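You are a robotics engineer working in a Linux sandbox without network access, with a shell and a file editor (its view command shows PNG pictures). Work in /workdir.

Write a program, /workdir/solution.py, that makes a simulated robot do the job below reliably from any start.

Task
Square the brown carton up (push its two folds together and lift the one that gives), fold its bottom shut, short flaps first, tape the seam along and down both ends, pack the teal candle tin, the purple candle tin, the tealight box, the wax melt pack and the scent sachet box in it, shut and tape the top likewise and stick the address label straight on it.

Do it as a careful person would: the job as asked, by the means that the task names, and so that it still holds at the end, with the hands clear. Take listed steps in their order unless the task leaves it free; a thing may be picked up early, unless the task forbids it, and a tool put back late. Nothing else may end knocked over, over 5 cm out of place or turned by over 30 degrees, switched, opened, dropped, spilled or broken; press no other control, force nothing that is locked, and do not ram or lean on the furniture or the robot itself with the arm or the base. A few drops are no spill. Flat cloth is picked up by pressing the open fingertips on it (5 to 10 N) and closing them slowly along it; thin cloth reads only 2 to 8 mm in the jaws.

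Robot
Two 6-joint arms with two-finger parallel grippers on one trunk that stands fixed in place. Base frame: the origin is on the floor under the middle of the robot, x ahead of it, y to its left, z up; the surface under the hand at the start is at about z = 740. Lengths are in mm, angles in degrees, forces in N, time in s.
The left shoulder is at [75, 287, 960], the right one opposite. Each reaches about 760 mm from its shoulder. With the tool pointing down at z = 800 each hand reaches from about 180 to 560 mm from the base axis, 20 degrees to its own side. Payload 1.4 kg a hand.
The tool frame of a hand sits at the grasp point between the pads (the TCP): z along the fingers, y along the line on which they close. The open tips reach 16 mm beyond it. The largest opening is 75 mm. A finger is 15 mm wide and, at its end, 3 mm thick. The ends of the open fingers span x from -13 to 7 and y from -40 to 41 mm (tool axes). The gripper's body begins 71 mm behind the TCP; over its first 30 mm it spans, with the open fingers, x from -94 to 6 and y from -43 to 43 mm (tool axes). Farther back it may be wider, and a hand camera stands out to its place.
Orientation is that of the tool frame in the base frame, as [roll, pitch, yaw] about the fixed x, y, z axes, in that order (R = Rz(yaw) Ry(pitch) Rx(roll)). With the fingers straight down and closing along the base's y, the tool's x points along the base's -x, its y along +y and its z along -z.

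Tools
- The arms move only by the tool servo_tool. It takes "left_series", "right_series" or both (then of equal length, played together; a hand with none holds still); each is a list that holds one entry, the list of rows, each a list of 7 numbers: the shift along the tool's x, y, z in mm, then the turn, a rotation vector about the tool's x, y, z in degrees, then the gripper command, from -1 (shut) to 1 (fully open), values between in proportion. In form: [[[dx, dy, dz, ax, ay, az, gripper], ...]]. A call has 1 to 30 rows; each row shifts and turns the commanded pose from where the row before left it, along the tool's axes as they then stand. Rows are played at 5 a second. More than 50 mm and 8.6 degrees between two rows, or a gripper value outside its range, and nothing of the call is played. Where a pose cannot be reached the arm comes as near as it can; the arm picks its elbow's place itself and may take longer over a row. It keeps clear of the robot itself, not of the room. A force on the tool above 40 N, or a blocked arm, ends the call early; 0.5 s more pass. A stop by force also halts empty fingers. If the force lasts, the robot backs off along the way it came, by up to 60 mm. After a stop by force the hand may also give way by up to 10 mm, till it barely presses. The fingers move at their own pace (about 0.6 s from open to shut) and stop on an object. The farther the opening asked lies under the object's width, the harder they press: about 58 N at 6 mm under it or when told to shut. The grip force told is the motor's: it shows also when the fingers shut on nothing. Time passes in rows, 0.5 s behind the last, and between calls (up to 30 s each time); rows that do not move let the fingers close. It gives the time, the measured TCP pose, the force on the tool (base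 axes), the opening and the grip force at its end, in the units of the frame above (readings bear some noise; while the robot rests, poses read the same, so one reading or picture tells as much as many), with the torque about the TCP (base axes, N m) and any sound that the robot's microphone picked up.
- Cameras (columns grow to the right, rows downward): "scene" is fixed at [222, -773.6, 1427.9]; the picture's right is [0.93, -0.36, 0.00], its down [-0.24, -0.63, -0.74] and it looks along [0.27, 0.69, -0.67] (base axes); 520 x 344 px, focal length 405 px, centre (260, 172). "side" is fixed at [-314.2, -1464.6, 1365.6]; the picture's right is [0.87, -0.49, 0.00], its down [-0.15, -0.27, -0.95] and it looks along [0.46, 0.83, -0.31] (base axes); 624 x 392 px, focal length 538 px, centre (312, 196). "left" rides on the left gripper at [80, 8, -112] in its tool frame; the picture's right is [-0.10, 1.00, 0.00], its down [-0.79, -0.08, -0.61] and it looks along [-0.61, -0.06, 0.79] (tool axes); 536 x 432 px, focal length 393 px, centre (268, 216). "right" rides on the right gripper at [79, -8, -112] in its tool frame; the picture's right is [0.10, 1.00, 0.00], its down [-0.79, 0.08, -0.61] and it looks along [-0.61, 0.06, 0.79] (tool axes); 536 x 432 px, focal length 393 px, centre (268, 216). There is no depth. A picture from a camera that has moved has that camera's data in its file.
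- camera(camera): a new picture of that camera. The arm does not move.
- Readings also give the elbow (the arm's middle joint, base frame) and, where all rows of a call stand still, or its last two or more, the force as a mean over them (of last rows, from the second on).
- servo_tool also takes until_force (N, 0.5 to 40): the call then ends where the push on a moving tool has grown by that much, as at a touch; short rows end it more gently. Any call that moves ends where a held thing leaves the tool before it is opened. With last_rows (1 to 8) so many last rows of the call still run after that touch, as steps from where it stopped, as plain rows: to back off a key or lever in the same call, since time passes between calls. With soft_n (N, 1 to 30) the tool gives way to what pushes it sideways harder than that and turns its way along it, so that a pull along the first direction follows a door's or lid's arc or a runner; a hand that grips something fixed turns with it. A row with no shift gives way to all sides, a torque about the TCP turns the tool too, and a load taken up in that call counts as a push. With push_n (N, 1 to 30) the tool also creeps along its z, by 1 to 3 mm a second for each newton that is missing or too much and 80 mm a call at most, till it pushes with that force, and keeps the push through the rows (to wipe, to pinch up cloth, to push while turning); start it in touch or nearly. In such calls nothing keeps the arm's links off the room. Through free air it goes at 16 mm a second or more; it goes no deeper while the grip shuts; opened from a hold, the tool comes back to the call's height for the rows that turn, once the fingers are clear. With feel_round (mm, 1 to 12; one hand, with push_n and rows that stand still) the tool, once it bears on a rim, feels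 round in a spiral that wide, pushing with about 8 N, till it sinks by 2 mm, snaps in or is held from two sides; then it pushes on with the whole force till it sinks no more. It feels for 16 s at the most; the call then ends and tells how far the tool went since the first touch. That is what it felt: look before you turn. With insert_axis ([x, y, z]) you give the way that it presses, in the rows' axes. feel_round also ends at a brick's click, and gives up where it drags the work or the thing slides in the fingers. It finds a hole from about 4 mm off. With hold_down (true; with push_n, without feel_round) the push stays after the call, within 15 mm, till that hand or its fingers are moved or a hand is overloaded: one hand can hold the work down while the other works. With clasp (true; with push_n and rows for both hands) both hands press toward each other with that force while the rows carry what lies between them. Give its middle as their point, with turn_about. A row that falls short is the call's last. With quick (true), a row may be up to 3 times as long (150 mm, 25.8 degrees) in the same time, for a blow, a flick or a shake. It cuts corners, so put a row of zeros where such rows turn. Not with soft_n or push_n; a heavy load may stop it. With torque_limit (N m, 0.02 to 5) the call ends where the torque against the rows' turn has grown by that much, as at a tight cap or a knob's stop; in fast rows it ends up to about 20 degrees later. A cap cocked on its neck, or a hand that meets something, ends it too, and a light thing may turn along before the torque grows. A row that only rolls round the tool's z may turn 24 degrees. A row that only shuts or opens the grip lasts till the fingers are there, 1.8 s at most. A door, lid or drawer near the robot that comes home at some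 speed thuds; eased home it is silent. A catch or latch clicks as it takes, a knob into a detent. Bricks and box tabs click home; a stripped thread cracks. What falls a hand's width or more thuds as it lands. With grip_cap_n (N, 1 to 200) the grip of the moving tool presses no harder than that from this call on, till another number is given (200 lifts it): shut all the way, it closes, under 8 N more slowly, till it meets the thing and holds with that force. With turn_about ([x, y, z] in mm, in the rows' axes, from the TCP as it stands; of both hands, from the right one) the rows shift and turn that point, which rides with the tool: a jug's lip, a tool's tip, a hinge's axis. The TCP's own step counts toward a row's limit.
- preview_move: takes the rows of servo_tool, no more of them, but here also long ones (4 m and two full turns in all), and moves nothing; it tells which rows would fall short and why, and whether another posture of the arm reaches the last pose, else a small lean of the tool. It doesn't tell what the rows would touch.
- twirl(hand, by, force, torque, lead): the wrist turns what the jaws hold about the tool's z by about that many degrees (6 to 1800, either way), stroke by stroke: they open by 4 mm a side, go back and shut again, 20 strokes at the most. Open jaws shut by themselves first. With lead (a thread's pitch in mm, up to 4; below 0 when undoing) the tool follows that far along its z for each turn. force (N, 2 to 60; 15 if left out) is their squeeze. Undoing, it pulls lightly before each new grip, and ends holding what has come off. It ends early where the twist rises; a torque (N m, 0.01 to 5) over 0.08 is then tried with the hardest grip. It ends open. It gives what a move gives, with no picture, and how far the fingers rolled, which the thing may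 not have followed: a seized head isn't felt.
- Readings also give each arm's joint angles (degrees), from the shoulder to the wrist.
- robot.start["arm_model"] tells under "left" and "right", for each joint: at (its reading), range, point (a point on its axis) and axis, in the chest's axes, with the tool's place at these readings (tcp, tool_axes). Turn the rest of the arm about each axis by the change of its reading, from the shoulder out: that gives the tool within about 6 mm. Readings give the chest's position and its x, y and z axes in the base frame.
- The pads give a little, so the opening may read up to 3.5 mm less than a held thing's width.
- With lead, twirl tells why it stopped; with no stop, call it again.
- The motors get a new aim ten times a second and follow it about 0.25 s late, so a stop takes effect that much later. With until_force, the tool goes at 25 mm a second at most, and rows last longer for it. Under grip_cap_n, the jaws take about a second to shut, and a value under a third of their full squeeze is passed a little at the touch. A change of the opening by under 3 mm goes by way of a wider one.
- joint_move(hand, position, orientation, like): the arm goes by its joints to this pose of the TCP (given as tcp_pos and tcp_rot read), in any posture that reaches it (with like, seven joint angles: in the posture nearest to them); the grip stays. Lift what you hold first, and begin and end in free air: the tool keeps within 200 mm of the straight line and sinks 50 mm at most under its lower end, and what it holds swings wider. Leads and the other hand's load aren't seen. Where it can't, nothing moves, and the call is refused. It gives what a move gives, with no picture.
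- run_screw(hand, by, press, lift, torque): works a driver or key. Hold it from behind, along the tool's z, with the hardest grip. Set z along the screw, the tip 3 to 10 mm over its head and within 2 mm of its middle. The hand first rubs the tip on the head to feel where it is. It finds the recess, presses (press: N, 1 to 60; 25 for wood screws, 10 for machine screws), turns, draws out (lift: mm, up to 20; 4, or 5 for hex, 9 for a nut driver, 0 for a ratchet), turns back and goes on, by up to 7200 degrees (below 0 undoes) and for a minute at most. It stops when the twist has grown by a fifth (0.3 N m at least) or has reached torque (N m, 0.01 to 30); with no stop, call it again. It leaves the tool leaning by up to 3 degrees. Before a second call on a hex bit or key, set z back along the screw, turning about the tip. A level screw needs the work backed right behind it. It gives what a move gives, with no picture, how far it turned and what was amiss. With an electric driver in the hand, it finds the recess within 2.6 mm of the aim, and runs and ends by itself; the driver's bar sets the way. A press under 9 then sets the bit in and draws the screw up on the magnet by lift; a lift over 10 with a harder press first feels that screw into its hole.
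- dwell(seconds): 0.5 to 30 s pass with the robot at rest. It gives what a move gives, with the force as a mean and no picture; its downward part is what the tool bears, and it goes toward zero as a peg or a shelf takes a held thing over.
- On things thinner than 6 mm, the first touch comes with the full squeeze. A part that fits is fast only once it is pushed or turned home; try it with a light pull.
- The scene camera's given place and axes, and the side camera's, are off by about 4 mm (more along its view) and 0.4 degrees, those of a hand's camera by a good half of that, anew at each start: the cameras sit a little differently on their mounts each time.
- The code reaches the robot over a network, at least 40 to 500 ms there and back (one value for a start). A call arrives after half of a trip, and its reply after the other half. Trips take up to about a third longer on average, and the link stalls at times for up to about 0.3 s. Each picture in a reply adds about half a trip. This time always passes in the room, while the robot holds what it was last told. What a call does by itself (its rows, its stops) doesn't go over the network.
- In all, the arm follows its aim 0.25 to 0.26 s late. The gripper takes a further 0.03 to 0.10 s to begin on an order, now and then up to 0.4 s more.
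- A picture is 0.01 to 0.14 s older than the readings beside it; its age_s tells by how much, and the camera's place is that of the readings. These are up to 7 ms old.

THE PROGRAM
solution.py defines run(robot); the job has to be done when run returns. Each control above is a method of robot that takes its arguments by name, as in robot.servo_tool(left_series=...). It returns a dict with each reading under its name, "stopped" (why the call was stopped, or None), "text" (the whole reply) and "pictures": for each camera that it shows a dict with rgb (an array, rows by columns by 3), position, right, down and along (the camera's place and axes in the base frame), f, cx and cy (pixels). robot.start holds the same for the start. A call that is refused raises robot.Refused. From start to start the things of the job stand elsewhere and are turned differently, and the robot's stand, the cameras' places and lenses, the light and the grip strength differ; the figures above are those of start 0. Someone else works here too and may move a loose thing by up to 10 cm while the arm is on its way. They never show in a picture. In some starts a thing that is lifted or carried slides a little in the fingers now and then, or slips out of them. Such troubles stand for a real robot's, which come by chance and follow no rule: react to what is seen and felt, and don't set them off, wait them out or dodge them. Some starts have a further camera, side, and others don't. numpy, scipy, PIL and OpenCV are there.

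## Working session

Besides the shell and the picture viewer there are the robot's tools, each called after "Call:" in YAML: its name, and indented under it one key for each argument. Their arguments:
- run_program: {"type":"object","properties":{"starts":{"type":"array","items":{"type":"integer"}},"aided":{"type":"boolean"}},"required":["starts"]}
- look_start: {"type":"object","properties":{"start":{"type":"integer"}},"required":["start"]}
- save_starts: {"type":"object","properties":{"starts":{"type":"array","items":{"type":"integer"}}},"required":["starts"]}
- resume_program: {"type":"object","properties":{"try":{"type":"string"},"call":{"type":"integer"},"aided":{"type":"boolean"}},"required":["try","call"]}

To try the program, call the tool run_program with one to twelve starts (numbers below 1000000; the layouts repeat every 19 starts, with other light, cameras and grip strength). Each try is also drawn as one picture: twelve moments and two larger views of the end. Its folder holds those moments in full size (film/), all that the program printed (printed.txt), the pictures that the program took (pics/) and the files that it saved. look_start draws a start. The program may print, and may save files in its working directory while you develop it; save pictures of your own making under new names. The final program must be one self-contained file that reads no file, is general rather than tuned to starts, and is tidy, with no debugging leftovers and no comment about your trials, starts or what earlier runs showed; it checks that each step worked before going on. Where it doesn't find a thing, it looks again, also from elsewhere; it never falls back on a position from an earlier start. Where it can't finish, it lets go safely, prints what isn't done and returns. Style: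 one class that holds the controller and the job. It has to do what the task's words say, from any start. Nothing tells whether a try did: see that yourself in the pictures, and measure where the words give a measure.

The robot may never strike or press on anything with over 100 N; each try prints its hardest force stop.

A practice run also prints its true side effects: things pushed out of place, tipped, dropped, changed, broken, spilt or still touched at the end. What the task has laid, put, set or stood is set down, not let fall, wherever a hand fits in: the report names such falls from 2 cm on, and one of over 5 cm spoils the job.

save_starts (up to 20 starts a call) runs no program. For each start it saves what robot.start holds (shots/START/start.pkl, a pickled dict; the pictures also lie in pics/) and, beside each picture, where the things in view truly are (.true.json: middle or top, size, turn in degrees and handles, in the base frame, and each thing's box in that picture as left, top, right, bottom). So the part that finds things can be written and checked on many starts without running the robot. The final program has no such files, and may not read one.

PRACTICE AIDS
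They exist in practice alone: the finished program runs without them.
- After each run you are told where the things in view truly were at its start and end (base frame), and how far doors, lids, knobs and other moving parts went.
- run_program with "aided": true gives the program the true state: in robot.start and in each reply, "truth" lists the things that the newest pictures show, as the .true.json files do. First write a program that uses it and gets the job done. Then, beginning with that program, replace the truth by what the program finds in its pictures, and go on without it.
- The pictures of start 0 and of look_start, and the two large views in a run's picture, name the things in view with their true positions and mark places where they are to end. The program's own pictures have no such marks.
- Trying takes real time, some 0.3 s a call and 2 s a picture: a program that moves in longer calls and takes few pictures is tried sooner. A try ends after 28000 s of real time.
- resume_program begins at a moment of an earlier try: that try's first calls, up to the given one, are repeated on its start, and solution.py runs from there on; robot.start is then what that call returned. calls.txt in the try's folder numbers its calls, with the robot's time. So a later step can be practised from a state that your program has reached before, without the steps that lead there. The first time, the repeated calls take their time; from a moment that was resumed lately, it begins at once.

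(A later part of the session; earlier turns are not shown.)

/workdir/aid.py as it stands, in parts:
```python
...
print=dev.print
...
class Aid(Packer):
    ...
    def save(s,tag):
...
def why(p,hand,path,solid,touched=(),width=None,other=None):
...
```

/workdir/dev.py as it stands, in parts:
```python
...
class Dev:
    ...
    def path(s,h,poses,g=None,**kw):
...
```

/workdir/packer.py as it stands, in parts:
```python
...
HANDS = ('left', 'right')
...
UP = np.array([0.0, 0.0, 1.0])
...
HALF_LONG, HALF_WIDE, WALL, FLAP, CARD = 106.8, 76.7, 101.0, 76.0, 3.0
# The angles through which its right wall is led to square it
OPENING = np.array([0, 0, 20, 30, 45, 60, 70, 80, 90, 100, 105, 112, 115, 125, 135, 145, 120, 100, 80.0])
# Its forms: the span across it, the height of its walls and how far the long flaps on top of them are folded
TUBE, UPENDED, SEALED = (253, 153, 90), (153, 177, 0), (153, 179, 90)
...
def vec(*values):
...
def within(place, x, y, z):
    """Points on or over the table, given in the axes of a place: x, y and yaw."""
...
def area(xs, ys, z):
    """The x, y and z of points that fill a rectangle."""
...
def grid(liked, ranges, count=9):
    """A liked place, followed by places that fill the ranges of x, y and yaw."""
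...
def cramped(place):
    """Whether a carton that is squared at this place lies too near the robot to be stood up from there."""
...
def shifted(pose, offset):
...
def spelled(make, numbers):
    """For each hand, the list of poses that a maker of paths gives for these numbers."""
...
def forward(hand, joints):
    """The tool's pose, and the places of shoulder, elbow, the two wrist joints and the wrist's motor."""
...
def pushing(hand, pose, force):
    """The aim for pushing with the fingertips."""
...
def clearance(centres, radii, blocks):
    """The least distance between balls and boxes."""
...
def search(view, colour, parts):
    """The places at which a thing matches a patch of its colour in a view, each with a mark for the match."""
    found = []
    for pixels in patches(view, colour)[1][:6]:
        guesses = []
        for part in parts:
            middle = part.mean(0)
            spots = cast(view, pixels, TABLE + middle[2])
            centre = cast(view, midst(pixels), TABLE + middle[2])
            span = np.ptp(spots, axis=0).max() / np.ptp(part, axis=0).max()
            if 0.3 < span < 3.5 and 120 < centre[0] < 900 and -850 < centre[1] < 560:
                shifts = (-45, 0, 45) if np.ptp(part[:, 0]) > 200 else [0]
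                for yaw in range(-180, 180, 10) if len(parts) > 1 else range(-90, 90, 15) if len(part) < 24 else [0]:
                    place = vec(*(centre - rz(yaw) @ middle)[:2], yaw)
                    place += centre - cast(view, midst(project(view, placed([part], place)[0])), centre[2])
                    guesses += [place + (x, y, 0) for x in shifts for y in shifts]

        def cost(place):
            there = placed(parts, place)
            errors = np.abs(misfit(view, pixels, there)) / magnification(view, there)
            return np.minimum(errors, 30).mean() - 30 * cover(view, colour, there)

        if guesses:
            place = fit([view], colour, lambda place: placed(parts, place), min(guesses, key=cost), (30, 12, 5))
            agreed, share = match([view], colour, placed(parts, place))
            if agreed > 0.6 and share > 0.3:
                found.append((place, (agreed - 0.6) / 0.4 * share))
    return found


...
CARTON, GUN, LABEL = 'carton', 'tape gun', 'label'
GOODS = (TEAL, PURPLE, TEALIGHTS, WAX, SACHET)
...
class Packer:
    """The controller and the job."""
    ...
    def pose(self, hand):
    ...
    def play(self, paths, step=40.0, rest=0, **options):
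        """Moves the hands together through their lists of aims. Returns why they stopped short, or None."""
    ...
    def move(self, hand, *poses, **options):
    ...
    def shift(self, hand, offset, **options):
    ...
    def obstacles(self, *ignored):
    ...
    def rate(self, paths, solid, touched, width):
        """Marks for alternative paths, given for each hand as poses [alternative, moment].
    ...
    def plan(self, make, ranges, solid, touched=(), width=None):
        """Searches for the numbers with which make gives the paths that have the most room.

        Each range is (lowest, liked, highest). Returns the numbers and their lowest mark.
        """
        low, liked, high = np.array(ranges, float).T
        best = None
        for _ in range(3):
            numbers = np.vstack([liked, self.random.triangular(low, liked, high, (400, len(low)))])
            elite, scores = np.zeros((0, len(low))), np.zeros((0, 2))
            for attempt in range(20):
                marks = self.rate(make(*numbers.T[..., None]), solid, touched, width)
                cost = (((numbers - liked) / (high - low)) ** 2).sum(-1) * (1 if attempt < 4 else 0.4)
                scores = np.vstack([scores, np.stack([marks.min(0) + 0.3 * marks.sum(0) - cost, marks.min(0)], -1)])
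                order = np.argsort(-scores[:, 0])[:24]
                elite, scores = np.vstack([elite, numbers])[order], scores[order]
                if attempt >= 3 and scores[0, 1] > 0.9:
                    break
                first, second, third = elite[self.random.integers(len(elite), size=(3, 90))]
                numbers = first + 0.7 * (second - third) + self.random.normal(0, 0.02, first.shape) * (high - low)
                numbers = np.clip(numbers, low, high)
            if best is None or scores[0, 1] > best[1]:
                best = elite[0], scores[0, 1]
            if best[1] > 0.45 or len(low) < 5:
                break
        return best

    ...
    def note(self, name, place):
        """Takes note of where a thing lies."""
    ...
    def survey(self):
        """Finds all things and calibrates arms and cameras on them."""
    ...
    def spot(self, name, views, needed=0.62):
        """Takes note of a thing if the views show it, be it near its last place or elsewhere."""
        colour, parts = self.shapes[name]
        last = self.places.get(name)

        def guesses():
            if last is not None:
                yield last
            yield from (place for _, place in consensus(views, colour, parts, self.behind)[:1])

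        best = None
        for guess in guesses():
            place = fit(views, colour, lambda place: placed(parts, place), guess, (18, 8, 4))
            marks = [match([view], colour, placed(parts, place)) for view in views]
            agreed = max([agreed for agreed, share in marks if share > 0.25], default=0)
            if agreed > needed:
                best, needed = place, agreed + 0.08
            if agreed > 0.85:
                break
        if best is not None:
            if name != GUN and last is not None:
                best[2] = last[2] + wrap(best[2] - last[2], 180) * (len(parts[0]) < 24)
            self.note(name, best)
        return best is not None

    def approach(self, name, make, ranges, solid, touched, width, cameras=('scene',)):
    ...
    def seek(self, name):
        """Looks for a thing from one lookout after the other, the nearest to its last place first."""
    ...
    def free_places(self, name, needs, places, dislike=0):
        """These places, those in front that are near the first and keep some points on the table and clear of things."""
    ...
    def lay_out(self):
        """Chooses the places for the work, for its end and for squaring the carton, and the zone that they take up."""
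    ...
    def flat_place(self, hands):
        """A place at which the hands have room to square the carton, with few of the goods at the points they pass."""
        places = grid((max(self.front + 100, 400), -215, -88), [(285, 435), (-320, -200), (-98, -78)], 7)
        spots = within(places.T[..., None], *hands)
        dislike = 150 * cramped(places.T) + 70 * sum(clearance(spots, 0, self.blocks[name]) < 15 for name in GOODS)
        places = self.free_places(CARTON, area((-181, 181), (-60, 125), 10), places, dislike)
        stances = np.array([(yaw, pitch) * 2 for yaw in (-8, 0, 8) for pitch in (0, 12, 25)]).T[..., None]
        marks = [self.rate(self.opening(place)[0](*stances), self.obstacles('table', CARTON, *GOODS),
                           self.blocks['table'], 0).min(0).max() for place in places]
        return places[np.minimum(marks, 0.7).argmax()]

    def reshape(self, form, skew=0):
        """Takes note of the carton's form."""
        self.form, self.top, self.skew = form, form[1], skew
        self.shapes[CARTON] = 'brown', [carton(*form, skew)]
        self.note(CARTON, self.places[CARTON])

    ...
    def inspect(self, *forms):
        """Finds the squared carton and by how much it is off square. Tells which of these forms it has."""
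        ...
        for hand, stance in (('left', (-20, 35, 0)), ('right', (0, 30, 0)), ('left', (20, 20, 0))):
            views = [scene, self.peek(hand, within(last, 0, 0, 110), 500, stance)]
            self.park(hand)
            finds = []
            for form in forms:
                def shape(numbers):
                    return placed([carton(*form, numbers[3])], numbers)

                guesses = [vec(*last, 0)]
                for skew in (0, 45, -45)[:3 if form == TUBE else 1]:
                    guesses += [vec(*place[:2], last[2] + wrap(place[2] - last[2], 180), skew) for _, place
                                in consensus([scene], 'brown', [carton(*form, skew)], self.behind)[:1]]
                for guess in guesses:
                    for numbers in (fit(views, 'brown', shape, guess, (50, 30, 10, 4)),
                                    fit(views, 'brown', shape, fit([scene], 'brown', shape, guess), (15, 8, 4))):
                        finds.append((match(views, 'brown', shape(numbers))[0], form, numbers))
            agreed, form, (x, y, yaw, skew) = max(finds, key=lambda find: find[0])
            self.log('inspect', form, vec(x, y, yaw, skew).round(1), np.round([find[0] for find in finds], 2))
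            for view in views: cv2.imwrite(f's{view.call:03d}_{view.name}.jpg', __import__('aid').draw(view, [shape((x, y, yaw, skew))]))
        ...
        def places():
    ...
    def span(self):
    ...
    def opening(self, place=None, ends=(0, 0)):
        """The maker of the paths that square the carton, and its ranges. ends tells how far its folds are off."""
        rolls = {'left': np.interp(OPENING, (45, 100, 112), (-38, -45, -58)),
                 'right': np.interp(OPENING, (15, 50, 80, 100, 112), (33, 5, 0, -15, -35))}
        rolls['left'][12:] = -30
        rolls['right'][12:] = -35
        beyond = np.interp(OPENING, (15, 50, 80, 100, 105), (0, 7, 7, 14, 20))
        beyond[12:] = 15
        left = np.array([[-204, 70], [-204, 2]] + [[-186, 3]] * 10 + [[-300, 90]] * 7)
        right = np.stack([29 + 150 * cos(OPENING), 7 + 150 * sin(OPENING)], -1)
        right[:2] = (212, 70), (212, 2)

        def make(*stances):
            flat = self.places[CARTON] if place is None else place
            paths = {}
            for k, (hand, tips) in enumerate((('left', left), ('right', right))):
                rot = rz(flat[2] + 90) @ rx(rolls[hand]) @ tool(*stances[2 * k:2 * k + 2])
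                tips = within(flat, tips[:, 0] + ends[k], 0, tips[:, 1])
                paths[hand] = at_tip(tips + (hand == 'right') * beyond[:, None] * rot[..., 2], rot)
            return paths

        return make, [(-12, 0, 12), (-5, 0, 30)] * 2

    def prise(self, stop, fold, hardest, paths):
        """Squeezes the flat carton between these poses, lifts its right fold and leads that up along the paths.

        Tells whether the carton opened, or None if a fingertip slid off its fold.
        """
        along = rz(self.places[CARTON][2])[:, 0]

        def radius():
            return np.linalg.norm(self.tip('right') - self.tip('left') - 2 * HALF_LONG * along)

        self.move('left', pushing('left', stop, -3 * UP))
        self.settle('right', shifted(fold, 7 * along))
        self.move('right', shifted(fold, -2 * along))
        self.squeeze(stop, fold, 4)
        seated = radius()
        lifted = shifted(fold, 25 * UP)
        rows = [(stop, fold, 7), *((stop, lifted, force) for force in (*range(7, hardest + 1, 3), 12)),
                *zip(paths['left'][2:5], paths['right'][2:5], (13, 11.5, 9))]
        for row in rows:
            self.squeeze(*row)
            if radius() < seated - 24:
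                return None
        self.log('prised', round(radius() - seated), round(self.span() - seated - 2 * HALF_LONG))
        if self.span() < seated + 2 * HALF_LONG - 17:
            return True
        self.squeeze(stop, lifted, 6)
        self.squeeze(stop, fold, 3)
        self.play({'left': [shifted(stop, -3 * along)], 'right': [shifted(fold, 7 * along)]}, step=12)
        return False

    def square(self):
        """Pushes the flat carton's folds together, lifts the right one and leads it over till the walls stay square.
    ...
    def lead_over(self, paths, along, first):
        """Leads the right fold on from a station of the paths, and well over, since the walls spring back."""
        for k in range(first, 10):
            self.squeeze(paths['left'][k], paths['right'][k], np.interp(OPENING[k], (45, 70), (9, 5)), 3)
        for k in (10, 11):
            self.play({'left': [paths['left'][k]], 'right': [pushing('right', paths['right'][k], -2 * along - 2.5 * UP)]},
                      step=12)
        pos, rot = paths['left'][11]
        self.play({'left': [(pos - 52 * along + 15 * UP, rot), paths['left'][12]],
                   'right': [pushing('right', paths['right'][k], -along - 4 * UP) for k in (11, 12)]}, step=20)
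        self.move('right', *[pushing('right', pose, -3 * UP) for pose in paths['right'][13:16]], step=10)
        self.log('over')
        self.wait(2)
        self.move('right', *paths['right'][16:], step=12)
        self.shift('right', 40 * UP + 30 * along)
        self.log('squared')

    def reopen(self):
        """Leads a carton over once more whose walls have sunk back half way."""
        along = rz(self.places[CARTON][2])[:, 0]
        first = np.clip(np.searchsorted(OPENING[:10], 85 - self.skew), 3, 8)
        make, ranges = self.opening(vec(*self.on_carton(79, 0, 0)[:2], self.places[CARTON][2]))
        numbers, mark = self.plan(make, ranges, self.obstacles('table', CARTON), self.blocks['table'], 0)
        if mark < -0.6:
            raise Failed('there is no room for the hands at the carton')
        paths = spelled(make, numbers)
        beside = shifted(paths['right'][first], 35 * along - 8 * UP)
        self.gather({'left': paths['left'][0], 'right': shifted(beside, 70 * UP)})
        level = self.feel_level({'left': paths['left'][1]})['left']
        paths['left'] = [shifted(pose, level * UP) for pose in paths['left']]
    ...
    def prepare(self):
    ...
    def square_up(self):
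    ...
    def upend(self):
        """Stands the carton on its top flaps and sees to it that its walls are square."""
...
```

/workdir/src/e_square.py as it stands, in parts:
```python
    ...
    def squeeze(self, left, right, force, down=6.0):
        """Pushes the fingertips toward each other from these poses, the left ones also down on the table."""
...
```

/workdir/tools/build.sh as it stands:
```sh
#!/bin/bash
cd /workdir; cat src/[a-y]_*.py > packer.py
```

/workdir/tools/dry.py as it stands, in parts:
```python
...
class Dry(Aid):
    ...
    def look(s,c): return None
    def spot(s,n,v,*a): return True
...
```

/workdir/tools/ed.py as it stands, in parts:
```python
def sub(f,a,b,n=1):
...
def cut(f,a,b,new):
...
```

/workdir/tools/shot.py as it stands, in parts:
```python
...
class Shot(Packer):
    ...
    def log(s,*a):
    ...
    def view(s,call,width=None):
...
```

```bash
cd /workdir; cat > view/t7.py <<'E'
import sys; sys.path.insert(0,'/workdir/tools')
from dry import *
from multiprocessing import Pool
def job(a):
    run,place,rng=a
    import glob
    p=Dry(sorted(glob.glob(f'/workdir/runs/{run}/square@*.state'))[0][14:-6]); place=vec(*place)
    make0,ranges=p.opening(place)
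    def make(*n):
        P=make0(*n); pos,rot=P['left']; pos=pos.copy(); rot=rot.copy()
        pos[...,12,:]=pos[...,11,:]-40*rz(place[2])[:,0]+42*UP; rot[...,12,:,:]=rot[...,11,:,:]
        pos[...,13:,:]+=45*UP
        return {'left':(pos,rot),'right':P['right']}
    solid=p.obstacles('table',CARTON,*GOODS)
    x,m=Packer.plan(p,make,rng,solid,p.blocks['table'],0)
    marks=p.rate(make(*x[:,None,None]),solid,p.blocks['table'],0)[:,0]
    P=spelled(make,x)
    return place,x.round(),round(m,2),marks.round(2),why(p,'left',P['left'],solid,p.blocks['table'],0,P['right']).split(';')[1],why(p,'right',P['right'],solid,p.blocks['table'],0,P['left']).split(';')[1]
np.set_printoptions(precision=2,suppress=True)
for run in ('106_start41',):
    J=[(run,(x,y,yaw),[(-14,0,14),(-5,0,30)]*2) for x in (285,310) for y in (-370,-345,-320) for yaw in (-102,-94,-86)]
    with Pool(2) as P:
        for r in P.map(job,J): print(*r)
E
python3 view/t7.py
```

```text
[ 285. -370. -102.] [-4. -5. 14. 16.] 0.47 [1.   1.   1.   0.47 1.   1.  ]  solid 15 label ball -14 moment 11  solid 7 tape gun ball -33 moment 1
[ 285. -370.  -94.] [-1.  3. -7. 19.] 0.1 [1.   0.78 1.   0.1  1.   1.  ]  solid 17 label ball -14 moment 11  solid 2 tape gun ball -35 moment 1
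[ 285. -370.  -86.] [-2. -5.  5. 22.] -0.31 [ 1.    0.46  1.   -0.31 -0.29  1.  ]  solid 28 label ball -26 moment 12  solid -5 tape gun ball -39 moment 1
[ 285. -345. -102.] [-14.  -2.   5.   8.] 0.49 [1.   1.   0.49 0.94 1.   1.  ]  solid 7 label ball -17 moment 12  solid 14 tape gun ball -22 moment 1
[ 285. -345.  -94.] [-14.  -3.   1.  12.] 0.57 [1.   1.   0.57 0.64 1.   1.  ]  solid 9 label ball -23 moment 12  solid 10 tape gun ball -19 moment 1
[ 285. -345.  -86.] [-14.  -5.   0.  15.] -0.07 [ 1.    0.73  1.    0.38 -0.07  1.  ]  solid 15 label ball -26 moment 12  solid 6 tape gun ball -33 moment 1
[ 285. -320. -102.] [-4. 22.  2.  4.] -0.32 [ 1.    1.   -0.32  1.    1.    1.  ]  solid -5 label ball -23 moment 12  solid 16 tape gun ball -28 moment 1
[ 285. -320.  -94.] [-14.   7.   1.   9.] 0.08 [1.   1.   0.08 1.   1.   1.  ]  solid 1 label ball -26 moment 12  solid 15 tape gun ball -29 moment 1
[ 285. -320.  -86.] [-14.  -5.   0.  19.] -0.04 [ 1.    0.58  0.6   0.82 -0.04  1.  ]  solid 9 label ball -26 moment 12  solid 12 tape gun ball -31 moment 1
[ 310. -370. -102.] [-7. -3.  5. 18.] 0.31 [1.   1.   1.   0.31 1.   1.  ]  solid 15 label ball -14 moment 11  solid 5 tape gun ball -33 moment 1
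[ 310. -370.  -94.] [-5.  9. -3. 26.] -0.18 [ 1.    1.    1.   -0.18  1.    1.  ]  solid 15 label ball -14 moment 11  solid -3 tape gun ball -39 moment 1
[ 310. -370.  -86.] [-0. -3. -0. 23.] -0.49 [ 1.    0.75  1.   -0.49  1.    1.  ]  solid 15 label ball -26 moment 12  solid -7 tape gun ball -39 moment 1
[ 310. -345. -102.] [-14.  -5.  -2.  16.] 0.39 [1.   1.   0.39 0.96 1.   1.  ]  solid 6 label ball -17 moment 12  solid 14 tape gun ball -19 moment 1
[ 310. -345.  -94.] [-14.  -5.   4.  13.] 0.15 [1.   1.   0.15 0.44 1.   1.  ]  solid 2 label ball -15 moment 11  solid 7 tape gun ball -33 moment 1
[ 310. -345.  -86.] [ 9.  1. -4. 23.] 0.32 [1.   1.   0.39 0.32 0.65 1.  ]  solid 6 label ball -14 moment 11  solid 5 tape gun ball -33 moment 1
[ 310. -320. -102.] [-14.   6.   2.   4.] -0.84 [ 1.    1.   -0.84  0.99  1.    1.  ]  solid -13 label ball -20 moment 12  solid 15 tape gun ball -25 moment 1
[ 310. -320.  -94.] [-14.  14.   0.  18.] -0.3 [ 1.   1.  -0.3  1.   1.   1. ]  solid -5 label ball -15 moment 11  solid 15 tape gun ball -29 moment 1
[ 310. -320.  -86.] [-14.   3.   3.  29.] 0.12 [1.   1.   0.12 0.37 0.49 1.  ]  solid 2 label ball -23 moment 12  solid 6 tape gun ball -38 moment 1
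```

```bash
cd /workdir; cat runs/09[0-9]_*/log.txt runs/10*_*/log.txt | grep -E " prised " | awk '{k="?"; for(i=1;i<=NF;i++) if($i ~ /^(kw|lw)=/) k=k" "$i; print $3,$4,k}' | sort -n | uniq -c | awk '{printf "%s | ", $0} END{print ""}' | sed 's/  */ /g; s/? //g' | fold -w 3000; cat runs/10[0-6]_*/log.txt | grep -E " opened " | awk '{print $3,$4}' | sort | uniq -c | sort -rn | head -20
```

```text
 1 -23 -62 kw=177 | 1 -23 -62 kw=178 | 1 -16 -16 kw=178 | 1 -14 -39 kw=135 lw=45 | 1 -11 -11 kw=178 | 1 -11 -36 kw=135 lw=45 | 1 -11 -37 kw=134 lw=46 | 1 -8 -37 kw=130 lw=50 | 1 -7 -33 kw=134 lw=46 | 1 -7 -34 kw=133 lw=47 | 1 -7 -7 kw=178 | 1 -7 -8 kw=178 | 1 -6 -31 kw=136 lw=44 | 1 -6 -31 kw=138 lw=42 | 1 -6 -33 kw=136 lw=44 | 1 -6 -6 kw=178 | 1 -6 -7 kw=178 | 1 -5 -30 kw=138 lw=42 | 1 -5 -31 kw=135 lw=45 | 2 -5 -33 kw=134 lw=46 | 2 -5 -5 kw=178 | 2 -4 -32 kw=134 lw=46 | 1 -4 -33 kw=134 lw=46 | 1 -4 -34 kw=132 lw=48 | 2 -4 -4 kw=178 | 1 -4 -5 kw=178 | 2 -3 -31 kw=135 lw=45 | 1 -3 -35 kw=130 lw=50 | 1 -2 -2 kw=178 | 1 -2 -29 kw=136 lw=44 | 2 -2 -30 kw=135 lw=45 | 2 -2 -30 kw=136 lw=44 | 1 -2 -31 kw=133 lw=47 | 4 -2 -31 kw=134 lw=46 | 2 -2 -31 kw=135 lw=45 | 1 -2 -32 kw=134 lw=46 | 1 -2 -33 kw=133 lw=47 | 4 -1 -1 kw=178 | 1 -1 -28 kw=137 lw=43 | 1 -1 -30 kw=135 lw=45 | 1 -1 -30 kw=136 lw=44 | 2 -1 -31 kw=134 lw=46 | 2 0 -29 kw=135 lw=45 | 1 0 -29 kw=136 lw=44 | 1 0 -30 kw=134 lw=46 | 2 0 -30 kw=135 lw=45 | 1 0 -31 kw=134 lw=46 | 4 0 0 kw=178 | 1 1 -28 kw=138 lw=42 | 1 1 -29 kw=134 lw=46 | 1 1 -30 kw=134 lw=46 | 1 1 1 kw=178 | 1 14 -9 kw=178 | 1 15 -8 kw=178 | 1 16 -6 kw=178 | 1 16 -7 kw=178 | 1 16 -8 kw=178 | 1 17 -6 kw=178 | 1 18 -6 kw=178 | 
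     37 True 5.3
      9 True 4.3
      8 None 5.3
      6 False 5.3
      4 None 6.6
      2 True 3.3
      2 False 4.3
      1 True 6.6
      1 True 6.1999999999999975
      1 True 5.6
      1 None 9.199999999999998
      1 None 8.199999999999998
      1 None 7.1999999999999975
      1 None 5.6
      1 None 4.3
      1 None 10.199999999999998
      1 False 9.499999999999998
      1 False 9.4
      1 False 8.799999999999999
      1 False 8.700000000000001
```

```bash
cd /workdir; grep -n "^def carton" -A22 src/a_sight.py; cat tools/shot.py; cat tools/ed.py; grep -n "self.spot(" src/*.py | cut -c1-170
```

```text
15:def carton(across, top, long, skew):
16-    """The corners of the squared carton, with its ends skew and the long flaps, or far and near one, folded in."""
17-    flaps = [prism(2 * HALF_LONG, 0, top, top + FLAP * cos(angle), (0, side * (across / 2 - FLAP * sin(angle))))[1::4]
18-             for side, angle in zip((1, -1), np.broadcast_to(long, 2))]
19-    corners = np.vstack([prism(2 * HALF_LONG, across, 0, top), *flaps])
20-    shear, axis = np.eye(3), 2 if top == TUBE[1] else 1
21-    shear[axis, [0, axis]] = sin(skew), cos(skew)
22-    return corners @ shear
23-
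24-
25-def placed(parts, place):
26-    """The parts of a thing that stands on the table at place: x, y and yaw."""
27-    return [part @ rz(place[2]).T + vec(place[0], place[1], TABLE) for part in parts]
28-
29-
30-def corrected(pose, error):
31-    """A pose turned and shifted in its own axes."""
32-    return pose[0] + pose[1] @ error[3:], pose[1] @ Rotation.from_rotvec(error[:3], degrees=True).as_matrix()
33-
34-
35-def true_pose(hand, pose, error):
36-    """Where a tool truly is that reads this pose, given the errors of its six joints and of its mount."""
37-    joints = inverse(hand, pose)
"views rebuilt from a run's pictures"
import sys; sys.path.insert(0,'/workdir'); sys.path.insert(0,'/workdir/tools')
import json,glob,os,pickle,types
from PIL import Image
from packer import *
def pic_of(run,call):
    "the picture taken by this call"
    L=[l.split() for l in open(f'/workdir/runs/{run}/calls.txt')]; n=sum(1 for l in L if l[0].isdigit() and int(l[0])<=call and l[3]=='camera')
    P=sorted(f for f in glob.glob(f'/workdir/runs/{run}/pics/*.png') if not os.path.basename(f).startswith('000'))
    P.sort(key=lambda f:int(os.path.basename(f).split('_')[0])); return P[n-1]
class Shot(Packer):
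        s.__dict__.update(pickle.load(open('/workdir/runs/'+path+'.state','rb'))); s.run=path.split('/')[0]; s.state=dict(s.state); s.quiet=False
    def log(s,*a):
        if not s.quiet: print(*a)
    def view(s,call,width=None):
        f=pic_of(s.run,call); c=f.split('_')[-1][:-4]; pic=json.load(open(f[:-4]+'.json')); pic['rgb']=np.array(Image.open(f).convert('RGB'))
        if c in HANDS:
            k=SIDE[c]; M=np.array([[-0.1*k,0.995,0],[-0.79,-0.079*k,-0.608],[-0.605,-0.061*k,0.794]]).T; M=Rotation.from_matrix(M).as_matrix()
            R=np.array([pic[x] for x in('right','down','along')]).T@M.T; s.state[c+'_tcp_pos']=pic['position']-R@vec(79.5,8*k,-112); s.state[c+'_tcp_rot']=Rotation.from_matrix(R).as_euler('xyz',degrees=True)
            if width is not None: s.state[c+'_grip_width']=width
        s.robot=types.SimpleNamespace(camera=lambda camera:{'pictures':{c:pic}}); v=Packer.look(s,c); v.rgb=pic['rgb']; return v
def sub(f,a,b,n=1):
    f='/workdir/src/'+f.removesuffix('.py')+'.py'; s=open(f).read(); assert s.count(a)==n,(f,a,s.count(a)); open(f,'w').write(s.replace(a,b))
def cut(f,a,b,new):
    "replaces from a up to (not including) b; b None: to the end"
    f='/workdir/src/'+f.removesuffix('.py')+'.py'; s=open(f).read(); assert s.count(a)==1,(f,a,s.count(a)); i=s.index(a); j=len(s) if b is None else s.index(b,i+1); open(f,'w').write(s[:i]+new+s[j:])
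src/c_survey.py:202:            if not self.spot(name, [self.look(camera) for camera in cameras]):
src/c_survey.py:218:                if self.spot(name, [view, self.look('scene')]):
src/d_goods.py:105:        if not self.spot(name, [self.look(hand)], 0.8):
src/d_goods.py:110:            if not self.spot(name, views):
src/d_goods.py:220:        if not self.spot(CARTON, [self.look('scene')]):
src/e_square.py:209:        if not self.spot(name, [self.look(hand)]):
src/f_carton.py:208:                if not self.spot(GUN, [self.look('right')]):
src/g_label.py:25:        if not self.spot(LABEL, [self.peek('left', within(self.places[LABEL], 0, 0, LABEL_HEIGHT), 300)]):
src/g_label.py:64:            if self.spot(LABEL, [view, self.look('scene')]) and np.abs(self.places[LABEL] - before).max() < 40:
src/h_job.py:8:        if not self.spot(CARTON, [self.look('scene')]):
src/h_job.py:34:                if not self.spot(CARTON, [scene], 0.8):
src/h_job.py:36:                    if self.spot(CARTON, [scene], 0.8):
```

```bash
cd /workdir; cat > /tmp/e.py <<'E'
import sys; sys.path.insert(0,'/workdir/tools')
from ed import *
sub('a_head',"105, 112, 115, 125","105, 112, 112, 115, 125")
sub('e_square',"""        rolls['left'][12:] = -30
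        rolls['right'][12:] = -35
""","""        rolls['left'][13:] = -30
""")
sub('e_square',"beyond[12:] = 15","beyond[13:] = 15")
sub('e_square',"[[-186, 3]] * 10 + [[-300, 90]] * 7)","[[-186, 3]] * 10 + [[-228, 42]] + [[-300, 115]] * 7)")
sub('e_square',"[(-12, 0, 12), (-5, 0, 30)] * 2","[(-14, 0, 12), (-5, 0, 30), (-12, 0, 12), (-5, 0, 30)]")
cut('e_square',"        pos, rot = paths['left'][11]\n","        self.log('over')","""        self.play({'left': paths['left'][12:14],
                   'right': [pushing('right', pose, -along - 4 * UP) for pose in paths['right'][12:14]]}, step=20)
        self.move('right', *[pushing('right', pose, -3 * UP) for pose in paths['right'][14:17]], step=10)
""")
sub('e_square',"*paths['right'][16:], step=12","*paths['right'][17:], step=12")
cut('e_square',"        places = grid((max(self.front + 100, 400), -215, -88)","    def reshape","""        places = grid((max(self.front + 100, 400), -215, -88), [(285, 435), (-344, -200), (-98, -78)], 7)
        spots = within(places.T[..., None], *hands)
        dislike = 150 * cramped(places.T) + 70 * sum(clearance(spots, 0, self.blocks[name]) < 15 for name in GOODS)
        stances = np.array([(*left, 0, pitch) for left in ((0, 0), (-14, 0), (0, 15), (8, 25))
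                            for pitch in (0, 12, 22)]).T[..., None]
        best = None
        for place in self.free_places(CARTON, area((-181, 181), (-60, 125), 10), places, dislike):
            mark = self.rate(self.opening(place)[0](*stances), self.obstacles('table', CARTON, *GOODS),
                             self.blocks['table'], 0).min(0).max()
            if best is None or mark > best[0]:
                best = mark, place
            if mark >= 0.7:
                break
        return best[1]

""")
sub('e_square',"""        if self.span() < seated + 2 * HALF_LONG - 17:
            return True
""","""        shortened = seated + 2 * HALF_LONG - self.span()
        if shortened > 17:
            return True if shortened < 50 else None
""")
sub('e_square',"""                guesses = [vec(*last, 0)]
                for skew in (0, 45, -45)[:3 if form == TUBE else 1]:
""","""                guesses = [vec(*last, skew) for skew in (0, 58)[:1 + (form == TUBE)]]
                for skew in (0, 50, -50)[:3 if form == TUBE else 1]:
""")
sub('e_square',"np.clip(np.searchsorted(OPENING[:10], 85 - self.skew), 3, 8)","np.clip(np.searchsorted(OPENING[:10], 85 - self.skew) - 1, 2, 8)")
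sub('c_survey',"""        \"\"\"Takes note of a thing if the views show it, be it near its last place or elsewhere.\"\"\"""","""        \"\"\"Takes note of a thing if the views show it, be it near its last place or elsewhere.

        Returns how well the views agree with it, or 0.
        \"\"\"""")
sub('c_survey',"""        best = None
        for guess in guesses():""","""        best, found = None, 0
        for guess in guesses():""")
sub('c_survey',"best, needed = place, agreed + 0.08","best, found, needed = place, agreed, agreed + 0.08")
sub('c_survey',"        return best is not None\n","        return found\n")
sub('c_survey',"""            if not self.spot(name, [self.look(camera) for camera in cameras]):
                self.seek(name)
                sure = np.abs(self.places[name] - before).max() < 15
            elif np.abs(self.places[name] - before).max() < 15:
                return numbers
""","""            agreed = self.spot(name, [self.look(camera) for camera in cameras])
            if not agreed:
                self.seek(name)
                sure = np.abs(self.places[name] - before).max() < 15
            elif np.abs(self.places[name] - before).max() < 15:
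                if name == CARTON and agreed < 0.85:
                    self.note(name, before)
                return numbers
""")
E
python3 /tmp/e.py; tools/build.sh; cat > view/t8.py <<'E'
import sys; sys.path.insert(0,'/workdir/tools')
from shot import *
np.set_printoptions(precision=1,suppress=True)
import os; os.chdir('/tmp')
for st,calls,last in (('106_start40/square@154',(203,205),None),('106_start59/square@',(146,148),None)):
    import glob
    st=sorted(glob.glob('/workdir/runs/'+st+'*state'),key=lambda f:int(f.split('@')[1][:-6]))[-1][14:-6]
    p=Shot(st); place=p.places[CARTON]; p.places[CARTON]=vec(*within(place,-60,0,0)[:2],place[2])
    for h in HANDS:
        pos,rot=forward(h,PARK[h] if isinstance(PARK,dict) else PARK)[0] if 'PARK' in globals() else p.pose(h)
    V=[p.view(c,0) for c in calls]
    for v,c in zip(V,calls): v.call=c
    p.park=lambda h:None; p.look=lambda c:V[0]; p.peek=lambda *a:V[1]
    try: p.inspect(TUBE)
    except Exception as e: print(repr(e))
E
python3 view/t8.py; cat > view/t9.py <<'E'
import sys; sys.path.insert(0,'/workdir/tools')
from dry import *
import glob,time
seen=set()
for f in sorted(glob.glob('/workdir/runs/10[0-6]_*/survey.state')+glob.glob('/workdir/runs/09*/survey.state'),reverse=True):
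    n=int(f.split('start')[1].split('/')[0])
    if n%19 in seen: continue
    seen.add(n%19); p=Dry(f[14:-6]); old=p.flat; t=time.time(); p.lay_out(); print(n%19,old.round(),p.flat.round(),f'{time.time()-t:.0f}s',flush=True)
E
python3 view/t9.py | sort -n
```

```text
inspect (253, 153, 90) [ 343.3 -185.5  -86.3   59.9] [0.1 0.4 0.8 0.8 0.1 0.2]
inspect (253, 153, 90) [ 319.7 -194.6  -93.5   59.7] [0.4 0.3 0.6 0.6]
0 [ 400. -215.  -88.] [ 400. -215.  -88.] 0s
1 [ 360. -300.  -98.] [ 385. -272.  -91.] 0s
2 [ 335. -280.  -91.] [ 410. -272.  -78.] 1s
3 [ 310. -320.  -95.] [ 285. -344.  -95.] 4s
4 [ 410. -240.  -88.] [ 410. -224.  -78.] 0s
5 [ 435. -300.  -98.] [ 435. -344.  -98.] 0s
6 [ 385. -200.  -88.] [ 385. -200.  -88.] 0s
7 [ 435. -215.  -88.] [ 435. -215.  -88.] 0s
8 [ 410. -200.  -98.] [ 410. -200.  -98.] 0s
9 [ 435. -220.  -95.] [ 435. -200.  -95.] 0s
10 [ 410. -220.  -78.] [ 410. -224.  -78.] 0s
11 [ 360. -220.  -95.] [ 360. -200.  -95.] 1s
12 [ 385. -260.  -91.] [ 385. -272.  -91.] 0s
13 [ 410. -300.  -95.] [ 410. -224.  -95.] 0s
14 [ 375. -272.  -90.] [ 385. -320.  -98.] 0s
15 [ 375. -296.  -98.] [ 385. -296.  -98.] 0s
16 [ 435. -215.  -88.] [ 435. -215.  -88.] 0s
17 [ 435. -200.  -85.] [ 435. -224.  -85.] 0s
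18 [ 410. -220.  -78.] [ 410. -224.  -78.] 0s
```

```bash
cd /workdir; sed -i 's/            if mark >= 0.7:/            if mark > 0.55:/' src/e_square.py; tools/build.sh; python3 view/t9.py | sort -n | awk '{printf "%s\n",$0}'; cat tools/w.sh
```

```text
0 [ 400. -215.  -88.] [ 400. -215.  -88.] 0s
1 [ 360. -300.  -98.] [ 385. -272.  -91.] 0s
2 [ 335. -280.  -91.] [ 410. -272.  -78.] 1s
3 [ 310. -320.  -95.] [ 285. -344.  -95.] 3s
4 [ 410. -240.  -88.] [ 410. -224.  -78.] 0s
5 [ 435. -300.  -98.] [ 435. -344.  -98.] 0s
6 [ 385. -200.  -88.] [ 385. -200.  -88.] 0s
7 [ 435. -215.  -88.] [ 435. -215.  -88.] 0s
8 [ 410. -200.  -98.] [ 410. -200.  -98.] 0s
9 [ 435. -220.  -95.] [ 435. -200.  -95.] 0s
10 [ 410. -220.  -78.] [ 410. -224.  -78.] 0s
11 [ 360. -220.  -95.] [ 360. -224.  -98.] 0s
12 [ 385. -260.  -91.] [ 385. -272.  -91.] 0s
13 [ 410. -300.  -95.] [ 410. -224.  -95.] 0s
14 [ 375. -272.  -90.] [ 385. -320.  -98.] 0s
15 [ 375. -296.  -98.] [ 385. -296.  -98.] 0s
16 [ 435. -215.  -88.] [ 435. -215.  -88.] 0s
17 [ 435. -200.  -85.] [ 435. -224.  -85.] 0s
18 [ 410. -220.  -78.] [ 410. -224.  -78.] 0s
#!/bin/bash
cd /workdir; tools/build.sh; export OMP_NUM_THREADS=1; A=(); B=(); k=0; for s in "$@"; do if ((k++%2)); then B+=($s); else A+=($s); fi; done
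python tools/whole.py ${A[@]} > view/w1.txt 2>&1 & python tools/whole.py ${B[@]} > view/w2.txt 2>&1; wait
cat view/w1.txt view/w2.txt | grep -v -E '^ *$|^ +[~^]+$' | sed 's/fake: out of range/OOR/' | uniq -w 8 | cut -c1-220
```

```bash
cd /workdir; cat > view/t10.py <<'E'
import sys; sys.path.insert(0,'/workdir/tools')
from dry import *
np.set_printoptions(precision=2,suppress=True)
for st,places in (('104_start24/survey',[(435,-296,-98),(435,-320,-98),(435,-344,-98),(410,-296,-98),(385,-296,-98)]),('104_start21/survey',[(410,-272,-78),(385,-272,-78),(335,-280,-91)])):
    p=Dry(st); print(p.places[LABEL],p.places[GUN],p.front)
    for place in places:
        make,rng=p.opening(vec(*place)); solid=p.obstacles('table',CARTON,*GOODS)
        x,m=Packer.plan(p,make,rng,solid,p.blocks['table'],0); P=spelled(make,x)
        print(place,x.round(),round(m,2),why(p,'left',P['left'],solid,p.blocks['table'],0,P['right']).split(';')[1],why(p,'right',P['right'],solid,p.blocks['table'],0,P['left']).split(';')[1])
E
python3 view/t10.py; grep -h -E "layout|plan (opening|stand_up)" runs/104_start24/log.txt | cut -c1-150
```

```text
[596.72   0.7   -4.41] [ 614.55 -658.62    1.53] 300.0
(435, -296, -98) [-0. 25.  2.  8.] 1.0  solid 17 label ball -30 moment 12  solid 65 tape gun ball -28 moment 1
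(435, -320, -98) [ 0. 25. -1. 11.] 1.0  solid 15 label ball -30 moment 12  solid 42 tape gun ball -28 moment 1
(435, -344, -98) [-0. 25.  3. 15.] 1.0  solid 15 label ball -30 moment 12  solid 33 tape gun ball -28 moment 1
(410, -296, -98) [-1. 11.  1.  4.] 1.0  solid 15 label ball -30 moment 12  solid 66 tape gun ball -28 moment 1
(385, -296, -98) [0. 1. 0. 2.] 1.0  solid 25 label ball -26 moment 12  solid 70 tape gun ball -9 moment 1
[473.44  15.19   0.17] [ 369.22 -666.17   11.32] 180.0
(410, -272, -78) [ 1. 26. -9. 22.] 1.0  solid 16 label ball -29 moment 9  solid 15 tape gun ball -22 moment 1
(385, -272, -78) [-1. 12. -0. 16.] 0.93  solid 14 label ball -29 moment 9  solid 14 tape gun ball -22 moment 1
(335, -280, -91) [ 2. 18.  7.  4.] 1.0  solid 17 label ball -30 moment 1  solid 16 tape gun ball -28 moment 1
33 layout 300.0 [ 435. -300.  -98.] [ 400. -160.  -56.] [ 435. -200.  -64.] [ 484.3 -358.3  -66.5] [596.7   0.7  -4.4] [ 614.5 -658.6    1.5] C(457 -2
123 plan opening 0.96 [ 8. 24.  4.  7.] 0.6s
174 plan stand_up 1.00 [-20.  48.] 0.1s
174 plan stand_up 1.00 [-18.  48.] 0.1s
428 plan stand_up 1.00 [-11.  43.] 0.2s
428 plan stand_up 1.00 [-11.  43.] 0.2s
```

```bash
cd /workdir; sed -i 's/for left in ((0, 0), (-14, 0), (0, 15), (8, 25))/for left in ((0, 0), (-14, 0), (0, 13), (0, 26), (8, 22))/' src/e_square.py; tools/build.sh; python3 view/t9.py | sort -n | awk '{printf "%s %s %s %s| ",$1,$(NF-3),$(NF-2),$(NF-1)}'; cat > tools/x1.py <<'E'
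import sys; sys.path.insert(0,'/workdir')
from aid import *
class A(Aid):
    test=0
    def lead_over(s,paths,along,first):
        if s.test:
            s.test=0
            for k in range(first, 9): s.squeeze(paths['left'][k], paths['right'][k], np.interp(OPENING[k], (45, 70), (9, 5)), 3)
            s.play({'right':[shifted(paths['right'][k],30*along+15*UP) for k in (8,6,4)]},step=12); s.shift('right',70*UP); s.shift('left',70*UP-20*along)
        else: super().lead_over(paths,along,first)
@main
def run(robot):
    p=A(robot); p.prepare(); p.log('start')
    p.test=p.front>200
    p.square_up(); p.save('square'); p.upend(); p.save('upend')
E
cp tools/x1.py solution.py
```

```text
0 400. -215. -88.]| 1 385. -272. -91.]| 2 410. -272. -78.]| 3 285. -344. -95.]| 4 410. -224. -78.]| 5 435. -344. -98.]| 6 385. -200. -88.]| 7 435. -215. -88.]| 8 410. -200. -98.]| 9 435. -200. -95.]| 10 410. -224. -78.]| 11 360. -224. -98.]| 12 385. -272. -91.]| 13 410. -224. -95.]| 14 385. -320. -98.]| 15 385. -296. -98.]| 16 435. -215. -88.]| 17 435. -224. -85.]| 18 410. -224. -78.]| 
```

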